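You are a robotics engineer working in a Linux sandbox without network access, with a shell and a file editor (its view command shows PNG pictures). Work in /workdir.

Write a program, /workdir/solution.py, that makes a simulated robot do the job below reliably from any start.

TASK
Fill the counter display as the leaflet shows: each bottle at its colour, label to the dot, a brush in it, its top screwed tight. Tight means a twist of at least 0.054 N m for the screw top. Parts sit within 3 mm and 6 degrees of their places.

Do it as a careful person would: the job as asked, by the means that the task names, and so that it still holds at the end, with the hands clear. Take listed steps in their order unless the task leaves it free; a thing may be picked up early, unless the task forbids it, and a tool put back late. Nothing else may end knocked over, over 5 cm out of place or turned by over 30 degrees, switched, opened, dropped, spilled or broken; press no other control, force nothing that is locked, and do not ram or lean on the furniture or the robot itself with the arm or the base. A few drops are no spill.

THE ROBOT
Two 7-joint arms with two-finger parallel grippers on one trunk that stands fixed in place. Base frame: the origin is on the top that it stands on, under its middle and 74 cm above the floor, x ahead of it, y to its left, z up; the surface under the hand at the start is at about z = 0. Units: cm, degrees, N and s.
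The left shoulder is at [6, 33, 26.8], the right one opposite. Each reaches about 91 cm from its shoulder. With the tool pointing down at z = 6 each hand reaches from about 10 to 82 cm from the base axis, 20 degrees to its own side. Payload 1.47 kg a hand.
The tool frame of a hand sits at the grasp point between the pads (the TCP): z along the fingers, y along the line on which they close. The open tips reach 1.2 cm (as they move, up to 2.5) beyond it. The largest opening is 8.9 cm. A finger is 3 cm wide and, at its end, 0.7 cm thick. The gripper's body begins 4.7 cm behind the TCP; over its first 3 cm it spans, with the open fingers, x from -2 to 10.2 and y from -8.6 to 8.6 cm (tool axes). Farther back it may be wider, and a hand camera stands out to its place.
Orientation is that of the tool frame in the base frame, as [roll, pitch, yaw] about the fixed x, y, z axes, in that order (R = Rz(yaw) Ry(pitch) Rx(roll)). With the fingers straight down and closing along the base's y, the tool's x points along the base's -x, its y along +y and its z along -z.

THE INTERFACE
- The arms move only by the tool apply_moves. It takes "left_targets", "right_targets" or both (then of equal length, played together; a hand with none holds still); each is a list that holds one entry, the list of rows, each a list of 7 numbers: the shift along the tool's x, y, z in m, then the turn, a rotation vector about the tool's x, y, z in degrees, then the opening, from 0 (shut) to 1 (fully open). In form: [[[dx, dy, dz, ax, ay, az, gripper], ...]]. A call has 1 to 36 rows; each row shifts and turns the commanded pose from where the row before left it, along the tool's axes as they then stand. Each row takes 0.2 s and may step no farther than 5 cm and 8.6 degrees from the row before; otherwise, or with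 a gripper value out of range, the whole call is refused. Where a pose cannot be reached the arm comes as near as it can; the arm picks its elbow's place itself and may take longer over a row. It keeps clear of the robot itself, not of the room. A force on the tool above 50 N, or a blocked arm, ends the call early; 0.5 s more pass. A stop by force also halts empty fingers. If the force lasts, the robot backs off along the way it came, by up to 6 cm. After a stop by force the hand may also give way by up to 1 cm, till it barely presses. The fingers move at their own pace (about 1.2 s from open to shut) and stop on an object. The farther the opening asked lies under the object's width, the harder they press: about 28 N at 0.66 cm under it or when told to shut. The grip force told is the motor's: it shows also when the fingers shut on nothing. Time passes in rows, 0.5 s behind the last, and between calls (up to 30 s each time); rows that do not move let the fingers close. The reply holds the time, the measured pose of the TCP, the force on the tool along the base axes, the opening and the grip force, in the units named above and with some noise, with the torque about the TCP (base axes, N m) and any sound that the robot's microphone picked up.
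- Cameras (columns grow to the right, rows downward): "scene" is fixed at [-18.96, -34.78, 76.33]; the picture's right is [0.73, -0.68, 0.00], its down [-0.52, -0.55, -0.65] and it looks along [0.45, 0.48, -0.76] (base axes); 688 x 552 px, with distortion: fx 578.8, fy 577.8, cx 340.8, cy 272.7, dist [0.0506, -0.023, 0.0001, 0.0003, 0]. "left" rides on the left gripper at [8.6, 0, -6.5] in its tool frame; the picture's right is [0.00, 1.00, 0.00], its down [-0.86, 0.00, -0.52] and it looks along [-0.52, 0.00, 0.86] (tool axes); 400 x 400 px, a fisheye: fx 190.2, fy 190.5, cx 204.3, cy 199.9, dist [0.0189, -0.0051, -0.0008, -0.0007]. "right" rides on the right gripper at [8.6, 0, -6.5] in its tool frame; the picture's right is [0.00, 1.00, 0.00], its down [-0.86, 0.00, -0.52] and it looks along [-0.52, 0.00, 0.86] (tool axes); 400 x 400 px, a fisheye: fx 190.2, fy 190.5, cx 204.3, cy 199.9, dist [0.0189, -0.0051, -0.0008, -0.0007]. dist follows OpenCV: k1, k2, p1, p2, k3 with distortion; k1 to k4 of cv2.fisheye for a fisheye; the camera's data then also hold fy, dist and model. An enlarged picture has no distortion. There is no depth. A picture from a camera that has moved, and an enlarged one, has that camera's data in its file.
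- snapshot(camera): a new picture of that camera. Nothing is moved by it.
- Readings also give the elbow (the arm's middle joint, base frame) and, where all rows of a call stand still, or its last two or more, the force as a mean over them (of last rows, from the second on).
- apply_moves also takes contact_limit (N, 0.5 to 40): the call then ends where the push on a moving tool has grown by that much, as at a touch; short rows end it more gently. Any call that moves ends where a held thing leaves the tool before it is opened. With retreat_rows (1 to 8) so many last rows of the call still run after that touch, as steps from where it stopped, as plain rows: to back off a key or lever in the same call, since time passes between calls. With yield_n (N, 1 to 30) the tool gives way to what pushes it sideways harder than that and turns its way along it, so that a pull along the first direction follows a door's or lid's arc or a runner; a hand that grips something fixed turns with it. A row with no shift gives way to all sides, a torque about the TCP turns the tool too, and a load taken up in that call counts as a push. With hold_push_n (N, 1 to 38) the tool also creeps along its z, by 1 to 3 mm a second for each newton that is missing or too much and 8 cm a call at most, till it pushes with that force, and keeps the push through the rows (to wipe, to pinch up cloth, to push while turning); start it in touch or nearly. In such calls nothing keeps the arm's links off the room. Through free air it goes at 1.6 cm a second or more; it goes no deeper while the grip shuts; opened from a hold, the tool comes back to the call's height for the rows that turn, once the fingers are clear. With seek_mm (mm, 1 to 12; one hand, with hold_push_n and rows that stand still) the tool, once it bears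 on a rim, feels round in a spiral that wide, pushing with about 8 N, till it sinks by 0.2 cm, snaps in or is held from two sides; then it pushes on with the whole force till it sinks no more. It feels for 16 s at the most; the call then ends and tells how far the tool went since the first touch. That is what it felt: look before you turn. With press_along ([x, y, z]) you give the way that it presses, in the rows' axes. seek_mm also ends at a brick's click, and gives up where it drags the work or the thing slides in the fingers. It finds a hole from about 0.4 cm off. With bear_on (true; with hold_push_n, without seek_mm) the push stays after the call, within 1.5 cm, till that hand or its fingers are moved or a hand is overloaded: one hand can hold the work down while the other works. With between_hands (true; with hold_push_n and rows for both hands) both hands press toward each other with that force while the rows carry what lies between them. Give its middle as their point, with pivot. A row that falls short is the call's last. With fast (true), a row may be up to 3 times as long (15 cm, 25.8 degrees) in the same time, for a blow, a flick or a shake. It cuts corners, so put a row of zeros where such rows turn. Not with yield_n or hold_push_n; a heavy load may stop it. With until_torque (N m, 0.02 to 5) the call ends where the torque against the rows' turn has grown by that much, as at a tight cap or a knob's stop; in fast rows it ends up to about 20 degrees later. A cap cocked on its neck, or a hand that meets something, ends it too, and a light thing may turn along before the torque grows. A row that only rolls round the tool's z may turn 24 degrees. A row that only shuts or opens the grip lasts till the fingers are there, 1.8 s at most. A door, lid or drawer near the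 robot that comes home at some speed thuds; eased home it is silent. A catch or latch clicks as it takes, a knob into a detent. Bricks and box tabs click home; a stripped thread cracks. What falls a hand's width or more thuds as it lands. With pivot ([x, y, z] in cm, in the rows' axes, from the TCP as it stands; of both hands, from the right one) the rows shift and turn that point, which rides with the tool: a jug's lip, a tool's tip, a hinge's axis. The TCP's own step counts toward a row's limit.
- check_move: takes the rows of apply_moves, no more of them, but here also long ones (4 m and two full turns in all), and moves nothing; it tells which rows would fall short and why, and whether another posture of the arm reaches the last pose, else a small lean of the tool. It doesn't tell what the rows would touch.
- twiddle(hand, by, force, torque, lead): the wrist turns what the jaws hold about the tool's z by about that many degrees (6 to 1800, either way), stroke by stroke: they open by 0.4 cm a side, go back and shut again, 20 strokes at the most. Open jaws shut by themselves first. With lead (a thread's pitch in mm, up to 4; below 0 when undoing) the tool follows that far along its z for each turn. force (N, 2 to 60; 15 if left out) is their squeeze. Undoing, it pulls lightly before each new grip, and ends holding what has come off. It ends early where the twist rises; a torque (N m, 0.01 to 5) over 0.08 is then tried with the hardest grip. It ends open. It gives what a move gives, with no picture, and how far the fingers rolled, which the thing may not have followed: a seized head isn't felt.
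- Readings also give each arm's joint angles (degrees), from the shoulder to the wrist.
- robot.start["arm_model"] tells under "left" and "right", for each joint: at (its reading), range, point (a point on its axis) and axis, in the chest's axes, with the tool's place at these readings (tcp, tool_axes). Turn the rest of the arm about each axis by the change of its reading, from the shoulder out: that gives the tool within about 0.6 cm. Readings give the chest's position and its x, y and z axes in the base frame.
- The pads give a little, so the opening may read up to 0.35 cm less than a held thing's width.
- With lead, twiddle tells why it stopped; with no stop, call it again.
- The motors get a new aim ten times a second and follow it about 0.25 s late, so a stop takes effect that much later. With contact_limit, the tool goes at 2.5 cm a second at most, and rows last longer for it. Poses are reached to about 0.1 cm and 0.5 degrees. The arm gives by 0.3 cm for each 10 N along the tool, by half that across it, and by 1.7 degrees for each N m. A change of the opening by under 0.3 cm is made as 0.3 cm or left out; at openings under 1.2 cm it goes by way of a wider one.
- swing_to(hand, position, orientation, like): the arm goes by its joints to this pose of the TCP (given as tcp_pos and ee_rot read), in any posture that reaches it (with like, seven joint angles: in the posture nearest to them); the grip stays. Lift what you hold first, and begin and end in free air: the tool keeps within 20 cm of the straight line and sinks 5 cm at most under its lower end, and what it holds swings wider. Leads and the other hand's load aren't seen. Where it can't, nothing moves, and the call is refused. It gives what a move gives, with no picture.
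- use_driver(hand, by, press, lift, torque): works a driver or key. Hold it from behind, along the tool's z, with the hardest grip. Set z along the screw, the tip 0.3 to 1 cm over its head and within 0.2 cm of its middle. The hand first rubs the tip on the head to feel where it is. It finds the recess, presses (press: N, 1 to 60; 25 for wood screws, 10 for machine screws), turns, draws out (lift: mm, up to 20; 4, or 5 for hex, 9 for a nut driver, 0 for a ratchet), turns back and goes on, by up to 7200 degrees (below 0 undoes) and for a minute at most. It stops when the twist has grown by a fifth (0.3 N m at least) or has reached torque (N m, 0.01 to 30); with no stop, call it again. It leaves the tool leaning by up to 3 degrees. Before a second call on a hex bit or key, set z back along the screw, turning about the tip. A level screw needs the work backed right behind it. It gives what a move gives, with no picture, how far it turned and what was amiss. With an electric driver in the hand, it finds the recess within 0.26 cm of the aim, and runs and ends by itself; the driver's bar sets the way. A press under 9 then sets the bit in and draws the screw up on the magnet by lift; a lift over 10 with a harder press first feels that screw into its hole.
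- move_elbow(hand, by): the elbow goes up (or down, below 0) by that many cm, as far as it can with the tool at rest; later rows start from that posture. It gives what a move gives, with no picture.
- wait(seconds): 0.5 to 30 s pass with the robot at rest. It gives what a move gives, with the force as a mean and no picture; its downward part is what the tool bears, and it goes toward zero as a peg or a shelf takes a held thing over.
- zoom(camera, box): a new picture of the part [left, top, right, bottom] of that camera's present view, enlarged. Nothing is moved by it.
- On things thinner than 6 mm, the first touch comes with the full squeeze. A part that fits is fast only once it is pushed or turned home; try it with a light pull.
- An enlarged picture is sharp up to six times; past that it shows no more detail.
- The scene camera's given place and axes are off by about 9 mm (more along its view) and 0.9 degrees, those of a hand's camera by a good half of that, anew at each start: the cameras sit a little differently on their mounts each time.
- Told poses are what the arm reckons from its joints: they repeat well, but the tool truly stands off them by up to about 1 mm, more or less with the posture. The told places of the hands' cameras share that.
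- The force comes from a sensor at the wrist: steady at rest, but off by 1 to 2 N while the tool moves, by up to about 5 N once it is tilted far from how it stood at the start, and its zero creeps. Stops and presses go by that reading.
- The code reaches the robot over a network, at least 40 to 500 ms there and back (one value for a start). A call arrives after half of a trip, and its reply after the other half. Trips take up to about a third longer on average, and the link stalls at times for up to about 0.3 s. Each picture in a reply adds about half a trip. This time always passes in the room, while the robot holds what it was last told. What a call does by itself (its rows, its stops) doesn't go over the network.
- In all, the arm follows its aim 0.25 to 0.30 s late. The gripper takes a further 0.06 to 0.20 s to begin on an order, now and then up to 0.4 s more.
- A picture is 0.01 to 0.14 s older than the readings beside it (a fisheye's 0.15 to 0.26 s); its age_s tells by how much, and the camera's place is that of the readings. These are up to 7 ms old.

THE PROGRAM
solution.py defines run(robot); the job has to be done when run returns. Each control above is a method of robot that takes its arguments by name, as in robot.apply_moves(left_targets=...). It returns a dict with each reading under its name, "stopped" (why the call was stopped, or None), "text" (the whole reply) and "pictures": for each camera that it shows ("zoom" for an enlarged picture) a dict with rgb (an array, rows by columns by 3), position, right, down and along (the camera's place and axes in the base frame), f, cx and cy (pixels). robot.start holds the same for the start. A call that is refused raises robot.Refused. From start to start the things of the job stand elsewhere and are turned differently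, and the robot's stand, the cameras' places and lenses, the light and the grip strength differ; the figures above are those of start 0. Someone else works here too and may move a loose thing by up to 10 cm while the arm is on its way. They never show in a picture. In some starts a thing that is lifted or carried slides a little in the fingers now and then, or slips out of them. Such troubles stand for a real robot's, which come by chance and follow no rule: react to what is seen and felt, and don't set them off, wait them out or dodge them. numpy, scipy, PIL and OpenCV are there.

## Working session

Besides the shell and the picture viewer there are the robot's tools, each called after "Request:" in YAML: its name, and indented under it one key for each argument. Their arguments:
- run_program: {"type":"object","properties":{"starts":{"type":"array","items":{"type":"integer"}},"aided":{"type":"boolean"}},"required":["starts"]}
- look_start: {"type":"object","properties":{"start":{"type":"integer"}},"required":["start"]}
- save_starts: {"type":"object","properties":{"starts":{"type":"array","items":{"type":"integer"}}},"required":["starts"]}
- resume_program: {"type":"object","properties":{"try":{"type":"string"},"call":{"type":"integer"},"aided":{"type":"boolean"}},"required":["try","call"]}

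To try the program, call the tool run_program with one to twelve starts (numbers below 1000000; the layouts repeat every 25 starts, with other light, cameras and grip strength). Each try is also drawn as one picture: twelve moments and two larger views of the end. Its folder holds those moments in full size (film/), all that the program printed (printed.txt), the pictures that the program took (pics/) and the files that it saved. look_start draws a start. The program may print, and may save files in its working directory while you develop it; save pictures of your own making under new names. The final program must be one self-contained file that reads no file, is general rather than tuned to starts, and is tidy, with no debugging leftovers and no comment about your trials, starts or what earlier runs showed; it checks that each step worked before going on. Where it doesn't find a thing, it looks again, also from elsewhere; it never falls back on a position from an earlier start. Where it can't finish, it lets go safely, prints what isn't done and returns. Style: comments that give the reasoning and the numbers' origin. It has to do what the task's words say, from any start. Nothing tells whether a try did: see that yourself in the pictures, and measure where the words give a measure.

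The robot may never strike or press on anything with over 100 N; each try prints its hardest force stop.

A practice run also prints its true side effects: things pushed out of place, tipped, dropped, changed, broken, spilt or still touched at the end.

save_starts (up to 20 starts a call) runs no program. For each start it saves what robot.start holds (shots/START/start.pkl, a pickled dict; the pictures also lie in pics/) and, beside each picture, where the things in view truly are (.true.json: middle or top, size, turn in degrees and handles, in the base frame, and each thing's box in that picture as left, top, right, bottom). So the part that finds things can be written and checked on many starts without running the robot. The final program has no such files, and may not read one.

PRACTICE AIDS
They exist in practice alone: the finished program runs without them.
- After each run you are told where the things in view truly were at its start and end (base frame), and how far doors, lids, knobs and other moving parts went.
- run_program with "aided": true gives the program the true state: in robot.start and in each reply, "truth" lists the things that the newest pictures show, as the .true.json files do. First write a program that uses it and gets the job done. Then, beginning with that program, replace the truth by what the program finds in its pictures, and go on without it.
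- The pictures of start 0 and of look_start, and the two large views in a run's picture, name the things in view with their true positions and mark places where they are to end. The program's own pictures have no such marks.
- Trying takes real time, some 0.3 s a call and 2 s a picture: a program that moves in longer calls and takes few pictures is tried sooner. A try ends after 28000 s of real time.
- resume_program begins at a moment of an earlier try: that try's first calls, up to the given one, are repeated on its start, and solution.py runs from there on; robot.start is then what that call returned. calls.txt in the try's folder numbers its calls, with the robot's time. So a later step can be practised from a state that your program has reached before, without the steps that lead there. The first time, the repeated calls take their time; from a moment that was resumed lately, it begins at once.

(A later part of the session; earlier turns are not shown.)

Request:
run_program:
  starts: [0,5,6,13,20,24]
  aided: true

```text
start 0: the program ran to its end; ended at 102 s after 91 calls; force stops 0; side effects: none; picture: runs/018_start0/film.png
truly, at the start (base frame, cm): counter display middle [27.2, 20.8, 1.1], turned -135.0 degrees; square bottle middle [25.1, 67.2, 2.5], turned -108.0 degrees; bottle brush insert middle [19.5, -2.2, 3.4], turned -57.0 degrees; square bottle middle [0.6, -14.2, 2.5], turned -24.0 degrees; bottle brush insert middle [21.4, -5.2, 3.4], turned -57.0 degrees; square bottle middle [38.0, 52.0, 2.5], turned -110.0 degrees; bottle brush insert middle [23.3, -8.1, 3.4], turned -57.0 degrees; square bottle middle [11.8, 56.5, 2.5], turned -119.0 degrees; bottle brush insert middle [22.9, -0.1, 3.4], turned -57.0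 degrees; square bottle middle [43.8, 57.1, 2.5], turned 94.0 degrees; bottle brush insert middle [24.8, -3.0, 3.4], turned -57.0 degrees; square bottle middle [17.6, -14.8, 2.5], turned -111.0 degrees; bottle brush insert middle [26.6, -6.0, 3.4], turned -57.0 degrees; header card middle [37.8, -7.2, 6.1], turned -87.0 degrees; screw top middle [13.1, 43.3, 1.7], turned -76.0 degrees; screw top middle [21.1, 50.8, 1.0], turned 136.0 degrees
truly, at the end (base frame, cm): counter display middle [27.2, 20.8, 1.1], turned -135.0 degrees; square bottle middle [25.1, 67.2, 2.5], turned -108.0 degrees; bottle brush insert middle [19.5, -2.2, 3.4], turned -57.0 degrees; square bottle middle [0.6, -14.2, 2.5], turned -24.0 degrees; bottle brush insert middle [21.4, -5.2, 3.4], turned -57.0 degrees; square bottle middle [38.0, 52.0, 2.5], turned -110.0 degrees; bottle brush insert middle [23.3, -8.1, 3.4], turned -57.0 degrees; square bottle middle [11.8, 56.5, 2.5], turned -119.0 degrees; bottle brush insert middle [22.9, -0.1, 3.4], turned -57.0 degrees; square bottle middle [43.8, 57.1, 2.5], turned 94.0 degrees; bottle brush insert middle [24.8, -3.0, 3.4], turned -57.0 degrees; square bottle middle [17.6, -14.8, 2.5], turned -111.0 degrees; bottle brush insert middle [26.6, -6.0, 3.4], turned -57.0 degrees; header card middle [37.8, -7.2, 6.1], turned -87.0 degrees; screw top middle [13.1, 43.3, 1.7], turned -76.0 degrees; screw top middle [21.1, 50.8, 1.0], turned 136.0 degrees

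start 5: the program ran to its end; ended at 104 s after 92 calls; force stops 0; side effects: none; picture: runs/018_start5/film.png
truly, at the start (base frame, cm): counter display middle [16.5, 16.2, 1.1], turned 19.0 degrees; bottle brush insert middle [16.4, -7.6, 3.4], turned -96.0 degrees; square bottle middle [-5.0, -9.9, 2.5], turned 55.0 degrees; bottle brush insert middle [16.0, -11.1, 3.4], turned -96.0 degrees; square bottle middle [21.1, 48.4, 2.5], turned 55.0 degrees; bottle brush insert middle [15.7, -14.6, 3.4], turned -96.0 degrees; bottle brush insert middle [20.4, -8.0, 3.4], turned -96.0 degrees; square bottle middle [27.0, 56.4, 2.5], turned -173.0 degrees; bottle brush insert middle [20.0, -11.5, 3.4], turned -96.0 degrees; square bottle middle [16.2, -28.7, 2.5], turned -150.0 degrees; bottle brush insert middle [19.6, -15.0, 3.4], turned -96.0 degrees; header card middle [30.5, -11.5, 6.1], turned -71.0 degrees; screw top middle [18.1, 39.5, 1.7], turned -109.0 degrees; screw top middle [24.9, 32.4, 1.0], turned 74.0 degrees; screw top middle [26.2, 48.6, 1.0], turned -65.0 degrees; screw top middle [17.2, 31.0, 1.0], turned 46.0 degrees
truly, at the end (base frame, cm): counter display middle [16.5, 16.2, 1.1], turned 19.0 degrees; bottle brush insert middle [16.4, -7.6, 3.4], turned -96.0 degrees; square bottle middle [-5.0, -9.9, 2.5], turned 55.0 degrees; bottle brush insert middle [16.0, -11.1, 3.4], turned -96.0 degrees; square bottle middle [21.1, 48.4, 2.5], turned 55.0 degrees; bottle brush insert middle [15.7, -14.6, 3.4], turned -96.0 degrees; bottle brush insert middle [20.4, -8.0, 3.4], turned -96.0 degrees; square bottle middle [27.0, 56.4, 2.5], turned -173.0 degrees; bottle brush insert middle [20.0, -11.5, 3.4], turned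 -96.0 degrees; square bottle middle [16.2, -28.7, 2.5], turned -150.0 degrees; bottle brush insert middle [19.6, -15.0, 3.4], turned -96.0 degrees; header card middle [30.5, -11.5, 6.1], turned -71.0 degrees; screw top middle [18.1, 39.5, 1.7], turned -109.0 degrees; screw top middle [24.9, 32.4, 1.0], turned 74.0 degrees; screw top middle [26.2, 48.6, 1.0], turned -65.0 degrees; screw top middle [17.2, 31.0, 1.0], turned 46.0 degrees

start 6: the program ran to its end; ended at 136 s after 98 calls; force stops 0; side effects: none; picture: runs/018_start6/film.png
truly, at the start (base frame, cm): counter display middle [15.8, -8.5, 1.1], turned -90.0 degrees; square bottle middle [36.6, 23.6, 2.5], turned 53.0 degrees; bottle brush insert middle [20.8, -28.9, 3.4], turned -95.0 degrees; square bottle middle [14.2, -44.9, 2.5], turned 100.0 degrees; bottle brush insert middle [20.5, -32.4, 3.4], turned -95.0 degrees; square bottle middle [29.6, 16.1, 2.5], turned -104.0 degrees; bottle brush insert middle [20.2, -35.9, 3.4], turned -95.0 degrees; square bottle middle [13.2, 25.0, 2.5], turned -138.0 degrees; bottle brush insert middle [24.8, -29.3, 3.4], turned -95.0 degrees; square bottle middle [29.0, 29.4, 2.5], turned 63.0 degrees; bottle brush insert middle [24.5, -32.8, 3.4], turned -95.0 degrees; square bottle middle [31.6, -42.4, 2.5], turned -114.0 degrees; bottle brush insert middle [24.2, -36.3, 3.4], turned -95.0 degrees; header card middle [35.0, -26.1, 6.1], turned -84.0 degrees; screw top middle [9.4, 13.0, 1.0], turned -80.0 degrees; screw top middle [6.1, 6.3, 1.7], turned -122.0 degrees
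truly, at the end (base frame, cm): counter display middle [15.8, -8.5, 1.1], turned -90.0 degrees; square bottle middle [36.6, 23.6, 2.5], turned 53.0 degrees; bottle brush insert middle [20.8, -28.9, 3.4], turned -95.0 degrees; square bottle middle [14.2, -44.9, 2.5], turned 100.0 degrees; bottle brush insert middle [20.5, -32.4, 3.4], turned -95.0 degrees; square bottle middle [29.6, 16.1, 2.5], turned -104.0 degrees; bottle brush insert middle [20.2, -35.9, 3.4], turned -95.0 degrees; square bottle middle [13.2, 25.0, 2.5], turned -138.0 degrees; bottle brush insert middle [24.8, -29.3, 3.4], turned -95.0 degrees; square bottle middle [29.0, 29.4, 2.5], turned 63.0 degrees; bottle brush insert middle [24.5, -32.8, 3.4], turned -95.0 degrees; square bottle middle [31.6, -42.4, 2.5], turned -114.0 degrees; bottle brush insert middle [24.2, -36.3, 3.4], turned -95.0 degrees; header card middle [35.0, -26.1, 6.1], turned -84.0 degrees; screw top middle [9.4, 13.0, 1.0], turned -80.0 degrees; screw top middle [6.1, 6.3, 1.7], turned -122.0 degrees

start 13: the program ran to its end; ended at 109 s after 89 calls; force stops 0; side effects: none; picture: runs/018_start13/film.png
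truly, at the start (base frame, cm): counter display middle [23.2, -0.6, 1.1], turned -85.0 degrees; square bottle middle [12.9, 40.9, 2.5], turned 80.0 degrees; bottle brush insert middle [22.5, -21.0, 3.4], turned -99.0 degrees; square bottle middle [9.7, -12.7, 2.5], turned 169.0 degrees; bottle brush insert middle [22.0, -24.5, 3.4], turned -99.0 degrees; square bottle middle [14.5, 27.6, 2.5], turned -159.0 degrees; bottle brush insert middle [21.4, -27.9, 3.4], turned -99.0 degrees; square bottle middle [21.1, 33.4, 2.5], turned -99.0 degrees; bottle brush insert middle [26.5, -21.6, 3.4], turned -99.0 degrees; square bottle middle [15.7, 34.8, 2.5], turned 4.0 degrees; bottle brush insert middle [25.9, -25.1, 3.4], turned -99.0 degrees; square bottle middle [25.1, -36.4, 2.5], turned -23.0 degrees; bottle brush insert middle [25.4, -28.6, 3.4], turned -99.0 degrees; header card middle [35.6, -29.7, 6.1], turned -88.0 degrees; screw top middle [12.5, 10.0, 1.0], turned 140.0 degrees; screw top middle [12.5, 21.7, 1.7], turned -62.0 degrees
truly, at the end (base frame, cm): counter display middle [23.2, -0.6, 1.1], turned -85.0 degrees; square bottle middle [12.9, 40.9, 2.5], turned 80.0 degrees; bottle brush insert middle [22.5, -21.0, 3.4], turned -99.0 degrees; square bottle middle [9.7, -12.7, 2.5], turned 169.0 degrees; bottle brush insert middle [22.0, -24.5, 3.4], turned -99.0 degrees; square bottle middle [14.5, 27.6, 2.5], turned -159.0 degrees; bottle brush insert middle [21.4, -27.9, 3.4], turned -99.0 degrees; square bottle middle [21.1, 33.4, 2.5], turned -99.0 degrees; bottle brush insert middle [26.5, -21.6, 3.4], turned -99.0 degrees; square bottle middle [15.7, 34.8, 2.5], turned 4.0 degrees; bottle brush insert middle [25.9, -25.1, 3.4], turned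 -99.0 degrees; square bottle middle [25.1, -36.4, 2.5], turned -23.0 degrees; bottle brush insert middle [25.4, -28.6, 3.4], turned -99.0 degrees; header card middle [35.6, -29.7, 6.1], turned -88.0 degrees; screw top middle [12.5, 10.0, 1.0], turned 140.0 degrees; screw top middle [12.5, 21.7, 1.7], turned -62.0 degrees

start 20: the program ran to its end; ended at 114 s after 96 calls; force stops 0; side effects: none; picture: runs/018_start20/film.png
truly, at the start (base frame, cm): counter display middle [26.4, 4.0, 1.1], turned -179.0 degrees; square bottle middle [12.7, 49.6, 2.5], turned -68.0 degrees; bottle brush insert middle [18.9, -6.0, 3.4], turned -85.0 degrees; square bottle middle [0.5, -19.1, 2.5], turned -59.0 degrees; bottle brush insert middle [19.2, -9.5, 3.4], turned -85.0 degrees; square bottle middle [16.9, 32.3, 2.5], turned -97.0 degrees; bottle brush insert middle [19.5, -13.0, 3.4], turned -85.0 degrees; square bottle middle [12.3, 41.7, 2.5], turned -100.0 degrees; bottle brush insert middle [22.9, -5.7, 3.4], turned -85.0 degrees; square bottle middle [28.2, 49.0, 2.5], turned 95.0 degrees; bottle brush insert middle [23.2, -9.1, 3.4], turned -85.0 degrees; square bottle middle [10.6, -24.9, 2.5], turned -103.0 degrees; bottle brush insert middle [23.5, -12.6, 3.4], turned -85.0 degrees; header card middle [39.0, -12.2, 6.1], turned -85.0 degrees; screw top middle [8.9, 15.0, 1.0], turned -37.0 degrees; screw top middle [-0.4, 24.6, 1.0], turned 89.0 degrees
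truly, at the end (base frame, cm): counter display middle [26.4, 4.0, 1.1], turned -179.0 degrees; square bottle middle [12.7, 49.6, 2.5], turned -68.0 degrees; bottle brush insert middle [18.9, -6.0, 3.4], turned -85.0 degrees; square bottle middle [0.5, -19.1, 2.5], turned -59.0 degrees; bottle brush insert middle [19.2, -9.5, 3.4], turned -85.0 degrees; square bottle middle [16.9, 32.3, 2.5], turned -97.0 degrees; bottle brush insert middle [19.5, -13.0, 3.4], turned -85.0 degrees; square bottle middle [12.3, 41.7, 2.5], turned -100.0 degrees; bottle brush insert middle [22.9, -5.7, 3.4], turned -85.0 degrees; square bottle middle [28.2, 49.0, 2.5], turned 95.0 degrees; bottle brush insert middle [23.2, -9.1, 3.4], turned -85.0 degrees; square bottle middle [10.6, -24.9, 2.5], turned -103.0 degrees; bottle brush insert middle [23.5, -12.6, 3.4], turned -85.0 degrees; header card middle [39.0, -12.2, 6.1], turned -85.0 degrees; screw top middle [8.9, 15.0, 1.0], turned -37.0 degrees; screw top middle [-0.4, 24.6, 1.0], turned 89.0 degrees

start 24: the program ran to its end; ended at 111 s after 93 calls; force stops 0; side effects: none; picture: runs/018_start24/film.png
truly, at the start (base frame, cm): counter display middle [22.7, -20.7, 1.1], turned -85.0 degrees; square bottle middle [12.8, 20.7, 2.5], turned 151.0 degrees; bottle brush insert middle [22.8, -44.8, 3.4], turned -105.0 degrees; square bottle middle [21.8, -62.1, 2.5], turned -115.0 degrees; bottle brush insert middle [21.9, -48.2, 3.4], turned -105.0 degrees; square bottle middle [41.2, 6.5, 2.5], turned 156.0 degrees; bottle brush insert middle [20.9, -51.6, 3.4], turned -105.0 degrees; square bottle middle [2.7, 9.9, 2.5], turned -109.0 degrees; bottle brush insert middle [26.6, -45.9, 3.4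], turned -105.0 degrees; square bottle middle [31.8, 23.8, 2.5], turned 96.0 degrees; bottle brush insert middle [25.7, -49.3, 3.4], turned -105.0 degrees; square bottle middle [28.4, -63.8, 2.5], turned -4.0 degrees; bottle brush insert middle [24.8, -52.6, 3.4], turned -105.0 degrees; header card middle [38.4, -42.0, 6.1], turned -90.0 degrees; screw top middle [3.9, -8.2, 1.0], turned -37.0 degrees; screw top middle [8.8, -0.9, 1.7], turned -70.0 degrees
truly, at the end (base frame, cm): counter display middle [22.7, -20.7, 1.1], turned -85.0 degrees; square bottle middle [12.8, 20.7, 2.5], turned 151.0 degrees; bottle brush insert middle [22.8, -44.8, 3.4], turned -105.0 degrees; square bottle middle [21.8, -62.1, 2.5], turned -115.0 degrees; bottle brush insert middle [21.9, -48.2, 3.4], turned -105.0 degrees; square bottle middle [41.2, 6.5, 2.5], turned 156.0 degrees; bottle brush insert middle [20.9, -51.6, 3.4], turned -105.0 degrees; square bottle middle [2.7, 9.9, 2.5], turned -109.0 degrees; bottle brush insert middle [26.6, -45.9, 3.4], turned -105.0 degrees; square bottle middle [31.8, 23.8, 2.5], turned 96.0 degrees; bottle brush insert middle [25.7, -49.3, 3.4], turned -105.0 degrees; square bottle middle [28.4, -63.8, 2.5], turned -4.0 degrees; bottle brush insert middle [24.8, -52.6, 3.4], turned -105.0 degrees; header card middle [38.4, -42.0, 6.1], turned -90.0 degrees; screw top middle [3.9, -8.2, 1.0], turned -37.0 degrees; screw top middle [8.8, -0.9, 1.7], turned -70.0 degrees
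```

```bash
cd /workdir; for d in runs/018_*; do echo $d; grep -v True $d/trace.txt | cut -c1-260; done
```

```text
runs/018_start0
14 [25.3 23.1  0. ] -136.0
39 mount left [ 8.8  -0.1  -6.41] [-0.26  0.92 -1.79] [25.01 23.12  0.  ] -133.59 36 0.01
86 mount right [ 8.95 -0.94 -6.63] [-0.14  2.68 -4.01] [24.87 23.    0.  ] -130.31 36 0.03
102 [-52.0, np.float64(81.0)]
102 END real 44.82 cpu 4.48
runs/018_start13
12 [19.6 -0.3  0. ] -84.0
39 mount left [ 8.36 -0.08 -5.26] [-0.35 -0.19 -0.54] [20.   -0.91  0.  ] -84.86 35 0.01
91 mount right [ 8.88 -0.48 -7.58] [-0.14  1.09 -0.74] [20.01 -0.95  0.  ] -84.05 35 0.01
108 [np.float64(-63.0), np.float64(63.0)]
108 END real 47.62 cpu 4.53
runs/018_start20
16 [25.9  7.5  0. ] 180.0
40 mount left [ 8.35 -0.79 -6.69] [-0.3   2.44 -4.38] [26.25  7.33  0.  ] -173.26 35 0.01
95 mount right [ 8.56  0.34 -6.81] [ 0.38 -0.57  0.46] [26.31  7.24  0.  ] -179.42 35 0.01
114 [np.float64(-55.0), np.float64(71.0)]
114 END real 48.77 cpu 4.84
runs/018_start24
12 [ 18.4 -21.    0. ] -84.0
41 mount left [ 8.14  0.06 -6.25] [-0.4   0.34  0.22] [ 19.49 -20.9    0.  ] -85.81 34 0.01
92 mount right [ 9.07  0.74 -7.31] [-0.16  0.21 -0.63] [ 19.49 -20.91   0.  ] -85.36 35 0.02
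111 [np.float64(-82.0), 52.0]
111 END real 48.14 cpu 4.58
runs/018_start5
11 [18.1 14.1  0. ] 20.0
36 mount left [ 8.72 -0.64 -6.34] [-0.25 -0.78 -0.54] [17.63 13.12  0.  ] 19.87 33 0.01
86 mount right [ 8.41  0.6  -6.35] [-0.43 -2.58  4.12] [17.5  12.99  0.  ] 14.46 36 0.02
104 [-52.0, np.float64(79.0)]
104 END real 45.39 cpu 4.48
runs/018_start6
15 [13.3 -8.7  0. ] -92.0
50 mount left [ 9.14 -0.08 -6.98] [ 0.21  0.16 -0.4 ] [12.59 -8.55  0.  ] -89.61 36 0.01
114 mount right [ 8.29 -0.2  -6.69] [ 0.27 -0.77  0.17] [12.56 -8.5   0.  ] -90.89 36 0.01
136 [np.float64(-72.0), 52.0]
136 END real 52.2 cpu 4.48
```

```bash
cd /workdir; ls; wc -l src/*.py dev/*.py; cat src/00_head.py src/10_geometry.py src/15_things.py
```

```text
dev
pics
runs
shots
solution.py
src
start0
view
   20 src/00_head.py
  138 src/10_geometry.py
   55 src/15_things.py
  103 src/20_picture.py
  108 src/25_fitting.py
  148 src/30_arm.py
  117 src/40_hand.py
  280 src/50_room.py
   73 src/60_display.py
  104 src/70_eyes.py
    9 dev/build.py
   28 dev/e1.py
   23 dev/e10.py
   22 dev/e11.py
   15 dev/e12.py
   22 dev/e2.py
   24 dev/e3.py
   22 dev/e4.py
   20 dev/e5.py
   19 dev/e6.py
   28 dev/e7.py
   31 dev/e8.py
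   15 dev/e9.py
   23 dev/env.py
   13 dev/kin0.py
   17 dev/mont.py
   32 dev/pic.py
   52 dev/t1.py
   17 dev/t2.py
   13 dev/t3.py
   25 dev/t4.py
   28 dev/t5.py
    9 dev/t6.py
    7 dev/t7.py
   39 dev/wrap.py
   67 dev/xlib.py
 1766 total
"""Fill the counter display: six bottles, their brushes, their tops, then the header card.

Units are cm, degrees, N and N m, in the base frame unless a name says otherwise.
"""

import heapq
import itertools
from functools import cached_property

import cv2
import numpy as np
from scipy import ndimage
from scipy.optimize import least_squares, linear_sum_assignment
from scipy.spatial.transform import Rotation


class Trouble(Exception):
    """A step didn't go as planned; the job looks again and makes a new plan."""


# ======================================================================================
# Geometry
# ======================================================================================

UP = np.array([0.0, 0.0, 1.0])


def vec(*numbers):
    return np.array(numbers, float)


def norm(v):
    return np.linalg.norm(v, axis=-1)


def unit(v):
    return v / np.maximum(norm(v), 1e-9)[..., None]


def wrap(degrees):
    return (degrees + 180.0) % 360.0 - 180.0


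def heading(v):
    return float(np.degrees(np.arctan2(v[1], v[0])))


def level(yaw):
    """The level unit vector with this heading."""
    return vec(np.cos(np.radians(yaw)), np.sin(np.radians(yaw)), 0.0)


def rot(axis, degrees):
    """The turn about the x, y or z axis; an array of angles gives an array of matrices."""
    a = np.radians(degrees)
    k = "xyz".index(axis)
    i, j = (k + 1) % 3, (k + 2) % 3
    R = np.zeros(np.shape(a) + (3, 3))
    R[..., k, k] = 1.0
    R[..., i, i] = R[..., j, j] = np.cos(a)
    R[..., j, i] = np.sin(a)
    R[..., i, j] = -np.sin(a)
    return R


def turn(rotvec):
    return Rotation.from_rotvec(rotvec, degrees=True).as_matrix()


def rotvec(R):
    return Rotation.from_matrix(R).as_rotvec(degrees=True)


def tool_down(yaw, tilt=0.0, roll=0.0):
    """Fingers down, the camera's side toward the heading yaw.

    A positive tilt leans the tool about its closing line so that the camera rises.
    """
    return rot("z", yaw) @ np.diag([1.0, -1.0, -1.0]) @ rot("y", tilt) @ rot("x", roll)


class Pose:
    """A frame: its place p and its axes, the columns of R."""

    def __init__(self, p=(0, 0, 0), R=None):
        self.p = np.array(p, float)
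        self.R = np.eye(3) if R is None else np.array(R, float)

    def __matmul__(self, other):
        return Pose(self.at(other.p), self.R @ other.R)

    def inverse(self):
        return Pose(-self.p @ self.R, self.R.T)

    def at(self, points):
        return np.asarray(points, float) @ self.R.T + self.p

    def local(self, points):
        return (np.asarray(points, float) - self.p) @ self.R

    def shifted(self, by):
        return Pose(self.p + by, self.R)

    def raised(self, by):
        return self.shifted(UP * by)

    def toward(self, other, share):
        return Pose(self.p + share * (other.p - self.p),
                    self.R @ turn(share * rotvec(self.R.T @ other.R)))

    def gap(self, other):
        """The distance and the angle to another pose."""
        return float(norm(other.p - self.p)), float(norm(rotvec(self.R.T @ other.R)))

    @property
    def yaw(self):
        return heading(self.R[:, 0])


def upright(p, yaw=0.0):
    return Pose(p, rot("z", yaw))


def along_path(poses, step=2.5, angle=12.0):
    """The poses with others filled in, so that no step is longer than given."""
    out = [poses[0]]
    for a, b in zip(poses, poses[1:]):
        distance, turned = a.gap(b)
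        n = int(max(1, np.ceil(distance / step), np.ceil(turned / angle)))
        out += [a.toward(b, (i + 1) / n) for i in range(n)]
    return out


def grid(*axes):
    """All points with these x, y and z values, indexed in that order."""
    return np.stack(np.meshgrid(*axes, indexing="ij"), axis=-1).astype(float)


class Solids:
    """Boxes as (pose, size, rounding); the rounding of their upright edges makes cylinders."""

    def __init__(self, boxes):
        self.axes = np.hstack([pose.R for pose, _, _ in boxes])
        self.offset = np.hstack([pose.p @ pose.R for pose, _, _ in boxes])
        self.half = np.array([size for _, size, _ in boxes], float) / 2
        self.rounding = np.array([rounding for _, _, rounding in boxes], float)

    def distance(self, points):
        """From each point to the nearest box; negative inside one."""
        local = points @ self.axes - self.offset
        d = np.abs(local.reshape(points.shape[:-1] + self.half.shape)) - self.half
        dx, dy, dz = d[..., 0] + self.rounding, d[..., 1] + self.rounding, d[..., 2]
        side = (np.sqrt(np.maximum(dx, 0) ** 2 + np.maximum(dy, 0) ** 2)
                + np.minimum(np.maximum(dx, dy), 0) - self.rounding)
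        return (np.sqrt(np.maximum(side, 0) ** 2 + np.maximum(dz, 0) ** 2)
                + np.minimum(np.maximum(side, dz), 0)).min(axis=-1)


# ======================================================================================
# The things of the job. Their sizes were measured in enlarged pictures.
# ======================================================================================

# Each thing's frame has its origin under its middle and z along its upright axis. A
# bottle's label and the card's print face -y. The display's origin lies under the middle
# of its row of dots, which runs along x; the pockets and the slot lie behind it, at +y.
DISPLAY_TOP = 2.2
DOT_RADIUS = 0.9
DOTS = vec(*[(5.0 * (k - 2.5), 0.0, DISPLAY_TOP) for k in range(6)])
POCKETS = DOTS + (0.0, 3.2, -1.0)   # the middles of their floors
SLOT = vec(0.0, 7.5, 0.6)
RACK_TOP = 5.0
RACK_HOLES = vec(*[(3.5 * i, 4.0 * j, 0.8) for i in (-1, 0, 1) for j in (-0.5, 0.5)])

BOTTLE_WIDTH, BOTTLE_HEIGHT = 2.8, 4.9
TOP_WIDTH, TOP_LENGTH = 1.9, 3.4
HEAD_WIDTH, BRUSH_LENGTH = 1.2, 5.2
CARD_LENGTH, CARD_THICKNESS, CARD_HEIGHT = 16.0, 0.2, 11.0

# Boxes as (middle, size, rounding of the upright edges).
SHAPES = {
    "display": [((0, 3.3, 1.1), (32, 10, DISPLAY_TOP), 0)],
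    "rack": [((0, 0, 2.5), (11.5, 8, RACK_TOP), 0)],
    "rest": [((0, 0, 0.9), (18, 4, 1.8), 0)],
    "card": [((0, 0, 5.5), (CARD_LENGTH, CARD_THICKNESS, CARD_HEIGHT), 0)],
    "bottle": [((0, 0, 1.85), (BOTTLE_WIDTH, BOTTLE_WIDTH, 3.7), 0.3),
               ((0, 0, 4.3), (1.4, 1.4, 1.2), 0.7)],
    "brush": [((0, 0, 4.7), (HEAD_WIDTH, HEAD_WIDTH, 1.0), 0.6),
              ((0, 0, 2.1), (0.4, 0.4, 4.2), 0.2)],
    "top": [((0, 0, 1.7), (TOP_WIDTH, TOP_WIDTH, TOP_LENGTH), 0.95)],
}

# Balls (x, y, z, radius) that cover a thing while it is carried.
LOAD_BALLS = {
    "card": [(x, 0, z, 1.0) for x in np.linspace(-7.3, 7.3, 7) for z in (0.8, 4, 7, 10.2)],
    "bottle": [(0, 0, 1.7, 2.3), (0, 0, 4.2, 0.9)],
    "brush": [(0, 0, z, 0.6) for z in (0.5, 2, 3.4, 4.7)],
    "top": [(0, 0, 1.0, 1.3), (0, 0, 2.4, 1.3)],
}


class Thing:
    def __init__(self, kind, pose):
        self.kind, self.pose = kind, pose

    def boxes(self):
        return [(self.pose @ Pose(middle), size, rounding)
                for middle, size, rounding in SHAPES[self.kind]]

    @property
    def middle(self):
        return self.pose.at(SHAPES[self.kind][0][0])
```

```bash
cd /workdir; cat src/20_picture.py src/25_fitting.py
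```

```text
# ======================================================================================
# Pictures
# ======================================================================================

# A hand camera's told place and axes (right, down, along) in the tool frame.
CAMERA_PLACE = vec(8.6, 0.0, -6.5)
CAMERA_AXES = rot("y", -31.13) @ rot("z", 90.0)

# The green table's tint (see Picture.tint); on this scale grey lies near (0.03, 0.15).
TABLE_TINT = vec(0.21, 0.06)


class Mount:
    """How a camera really sits on its hand: its place, and its turn from the told axes."""

    def __init__(self):
        self.place, self.twist = CAMERA_PLACE.copy(), np.zeros(3)


class Picture:
    """A hand camera's picture, whole (a fisheye) or enlarged (a pinhole)."""

    def __init__(self, data, tool, mount):
        self.rgb, self.tool, self.mount = data["rgb"], tool, mount
        self.focal = vec(data["f"], data.get("fy", data["f"]))
        self.middle = vec(data["cx"], data["cy"])
        self.fisheye = data["dist"] if data.get("model") == "fisheye" else None
        u, _, vt = np.linalg.svd(vec(data["right"], data["down"], data["along"]).T)
        self.told_axes = u @ vt

    @property
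    def camera(self):
        """The camera's pose. The told axes have more digits than the tool's reading."""
        tool_axes = self.told_axes @ CAMERA_AXES.T
        return Pose(self.tool.p + tool_axes @ self.mount.place,
                    self.told_axes @ turn(self.mount.twist))

    def pixels(self, v):
        """The pixels at which directions in the camera's frame appear."""
        if self.fisheye is None:
            return v[..., :2] / np.maximum(v[..., 2:], 1e-3) * self.focal + self.middle
        side = np.hypot(v[..., 0], v[..., 1]) + 1e-9
        angle = np.minimum(np.arctan2(side, v[..., 2]), 1.6)
        bent = angle * np.polyval([*self.fisheye[::-1], 1.0], angle * angle)
        return v[..., :2] * (bent / side)[..., None] * self.focal + self.middle

    def project(self, points):
        return self.pixels(self.camera.local(points))

    def inside(self, pixels, border=1):
        size = vec(*self.rgb.shape[1::-1])
        return np.all((pixels >= border) & (pixels <= size - 1 - border), axis=-1)

    def read(self, image, pixels):
        """Interpolated values of an image of this picture's size; zero outside it."""
        flat = pixels.reshape(-1, 2).astype(np.float32)
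        padded = np.resize(flat, (len(flat) // 1024 + 1, 1024, 2))   # remap takes no long rows
        values = cv2.remap(image, padded, None, cv2.INTER_LINEAR)
        values = values.reshape((-1,) + image.shape[2:])[:len(flat)]
        return values.reshape(pixels.shape[:-1] + image.shape[2:])

    def sample(self, image, points):
        return self.read(image, self.project(points))

    @cached_property
    def logs(self):
        """Logarithms of the colours: their differences don't change with the light."""
        return np.log(cv2.GaussianBlur(self.rgb.astype(np.float32), (0, 0), 0.8) + 10)

    @cached_property
    def tint(self):
        """Per pixel, how green and how warm it is."""
        red, green, blue = cv2.split(self.logs)
        return np.dstack([green - (red + blue) / 2, red - blue])

    @cached_property
    def table(self):
        """The table's tint and brightness here; each picture has a colour cast of its own."""
        tint, bright = self.tint[::3, ::3], self.logs[::3, ::3, 1]
        like = (norm((tint - TABLE_TINT) / (0.1, 0.4)) < 1) & (bright > 3.8)
        if like.mean() < 0.02:
            return TABLE_TINT, float(np.median(bright))
        return np.median(tint[like], axis=0), float(np.median(bright[like]))

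    @cached_property
    def apart(self):
        """0 on the bare table, in light or shade, and 1 on anything from grey to gaudy."""
        off = norm((self.tint - self.table[0]) / (0.2, 0.5))
        return np.clip((off - 0.2) / 0.6, 0, 1).astype(np.float32)

    @cached_property
    def bare(self):
        """1 where the bare table is seen for certain; dark pixels have no sure tint."""
        bare = (self.apart < 0.4) & (self.logs[..., 1] > 3.5)
        return cv2.morphologyEx(np.uint8(bare), cv2.MORPH_OPEN, np.ones((3, 3))).astype(np.float32)

    @cached_property
    def white(self):
        """The weakest colour, as a share of the brightest white in the picture."""
        weakest = cv2.GaussianBlur(self.rgb.min(axis=2).astype(np.float32), (0, 0), 0.7)
        return weakest / max(np.percentile(weakest, 99.5), 1.0)


# ======================================================================================
# Fitting shapes to pictures: first a coarse search, then their outlines
# ======================================================================================

def circle(radius, z, count=24):
    a = np.linspace(0, 2 * np.pi, count, endpoint=False)
    return np.c_[radius * np.cos(a), radius * np.sin(a), np.full(count, z)]


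def patch(middle, half, pitch, z):
    """A level square of points about a middle."""
    steps = pitch * np.arange(-round(half / pitch), round(half / pitch) + 1)
    return grid(middle[0] + steps, middle[1] + steps, [z])[:, :, 0]


def correlate(values, weights):
    return cv2.filter2D(values.astype(np.float32), -1, weights.astype(np.float32),
                        borderType=cv2.BORDER_CONSTANT)


def contrast(inside, outside):
    """Weights that give the mean of one region less the mean of another."""
    return inside / inside.sum() - outside / outside.sum()


def within(local, middle, half):
    return np.all(np.abs(local[..., :2] - middle) <= half, axis=-1)


def best_place(points, scores, yaws, near=None, reach=None):
    """The best score and its pose, from scores(yaw) on a patch of points."""
    barred = 0.0 if near is None else 1e6 * (norm(points[..., :2] - near[:2]) > reach)
    best = (-np.inf, None)
    for yaw in yaws:
        score = scores(yaw) - barred
        i = np.unravel_index(score.argmax(), score.shape)
        if score[i] > best[0]:
            best = (float(score[i]), upright(points[i] * (1, 1, 0), yaw))
    return best


def outline(picture, points, count=64):
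    """Points spread along the outline of a convex shape, and its normals in the picture."""
    pixels = picture.project(points)
    ring = cv2.convexHull(pixels.astype(np.float32), returnPoints=False)[:, 0]
    sides = np.roll(pixels[ring], -1, axis=0) - pixels[ring]
    ends = np.cumsum(norm(sides))
    places = (np.arange(count) + 0.5) / count * ends[-1]
    i = np.searchsorted(ends, places)
    share = ((ends[i] - places) / norm(sides[i]))[:, None]
    return (share * points[ring[i]] + (1 - share) * points[np.roll(ring, -1)[i]],
            unit(sides[i, ::-1] * (1, -1)))


def slide_on_table(pose, change, about):
    """Shift a pose along x and y and, with a third number, turn it about the vertical."""
    turned = rot("z", np.degrees(change[2]) if len(change) > 2 else 0.0)
    return Pose(about + turned @ (pose.p - about) + (change[0], change[1], 0), turned @ pose.R)


def fit_outline(views, points, pose, freedoms=3, reaches=(0.5, 0.3, 0.15, 0.1),
                moved=slide_on_table):
    """Move a convex shape until its outline lies where each view's image falls off.

    views are pairs of a picture and an image of it that is high on the shape; NaN marks
    what is hidden. Blur makes a shape look larger or smaller all round, so each view's
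    outline may also grow. Gives the pose, the share of the outline that fits, and the growth.
    """
    for reach in reaches:
        about = pose.at(points.mean(axis=0))
        offsets = np.linspace(-reach, reach, 41)
        slopes, misses, strengths = [], [], []
        for index, (picture, image) in enumerate(views):
            edge, normals = outline(picture, pose.at(points))
            scale = picture.focal[0] / picture.camera.local(about)[2]    # pixels to the cm
            pixels = picture.project(edge)
            probes = pixels[:, None] + normals[:, None] * (offsets * scale)[:, None]
            apron = normals[:, None] * max(1.5, 0.04 * scale)
            fall = picture.read(image, probes - apron) - picture.read(image, probes + apron)
            seen = picture.inside(probes, 3).all(axis=1) & np.isfinite(fall).all(axis=1)
            fall = np.nan_to_num(fall) * (1 - 0.3 * (offsets / reach) ** 2)
            peak = np.maximum(fall - 0.7 * fall.max(axis=1, keepdims=True), 0) + 1e-9
            peak[np.abs(offsets - offsets[fall.argmax(axis=1), None]) > 0.08] = 0
            misses.append((peak @ offsets / peak.sum(axis=1))[seen])
            strengths.append(fall.max(axis=1)[seen])
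            nudged = [moved(pose, change, about).at(pose.local(edge))
                      for change in 0.01 * np.eye(freedoms)]
            slope = [np.sum((picture.project(p) - pixels) * normals, axis=1) / (0.01 * scale)
                     for p in nudged]
            growth = np.tile(np.arange(len(views)) == index, (len(edge), 1))
            slopes.append(np.c_[np.transpose(slope), growth][seen])
        slopes, misses, strengths = map(np.concatenate, (slopes, misses, strengths))
        sharp = strengths > 0.12
        if sharp.sum() < 12:
            return pose, 0.0, 0.0
        weights = sharp * np.minimum(strengths, 0.4) / 0.4
        damping = np.diag([0.05] * freedoms + [3.0] * len(views))
        left = misses * 0
        for _ in range(5):
            robust = weights / (1 + (left / (0.2 * reach)) ** 2)
            change = np.linalg.solve(slopes.T * robust @ slopes + damping,
                                     slopes.T @ (robust * misses))
            left = misses - slopes @ change
        pose = moved(pose, change[:freedoms], about)
    fitting = np.sum(sharp & (np.abs(left) < 0.6 * reach))
    return pose, fitting / max(len(sharp), 40 * len(views)), float(change[freedoms:].mean())
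```

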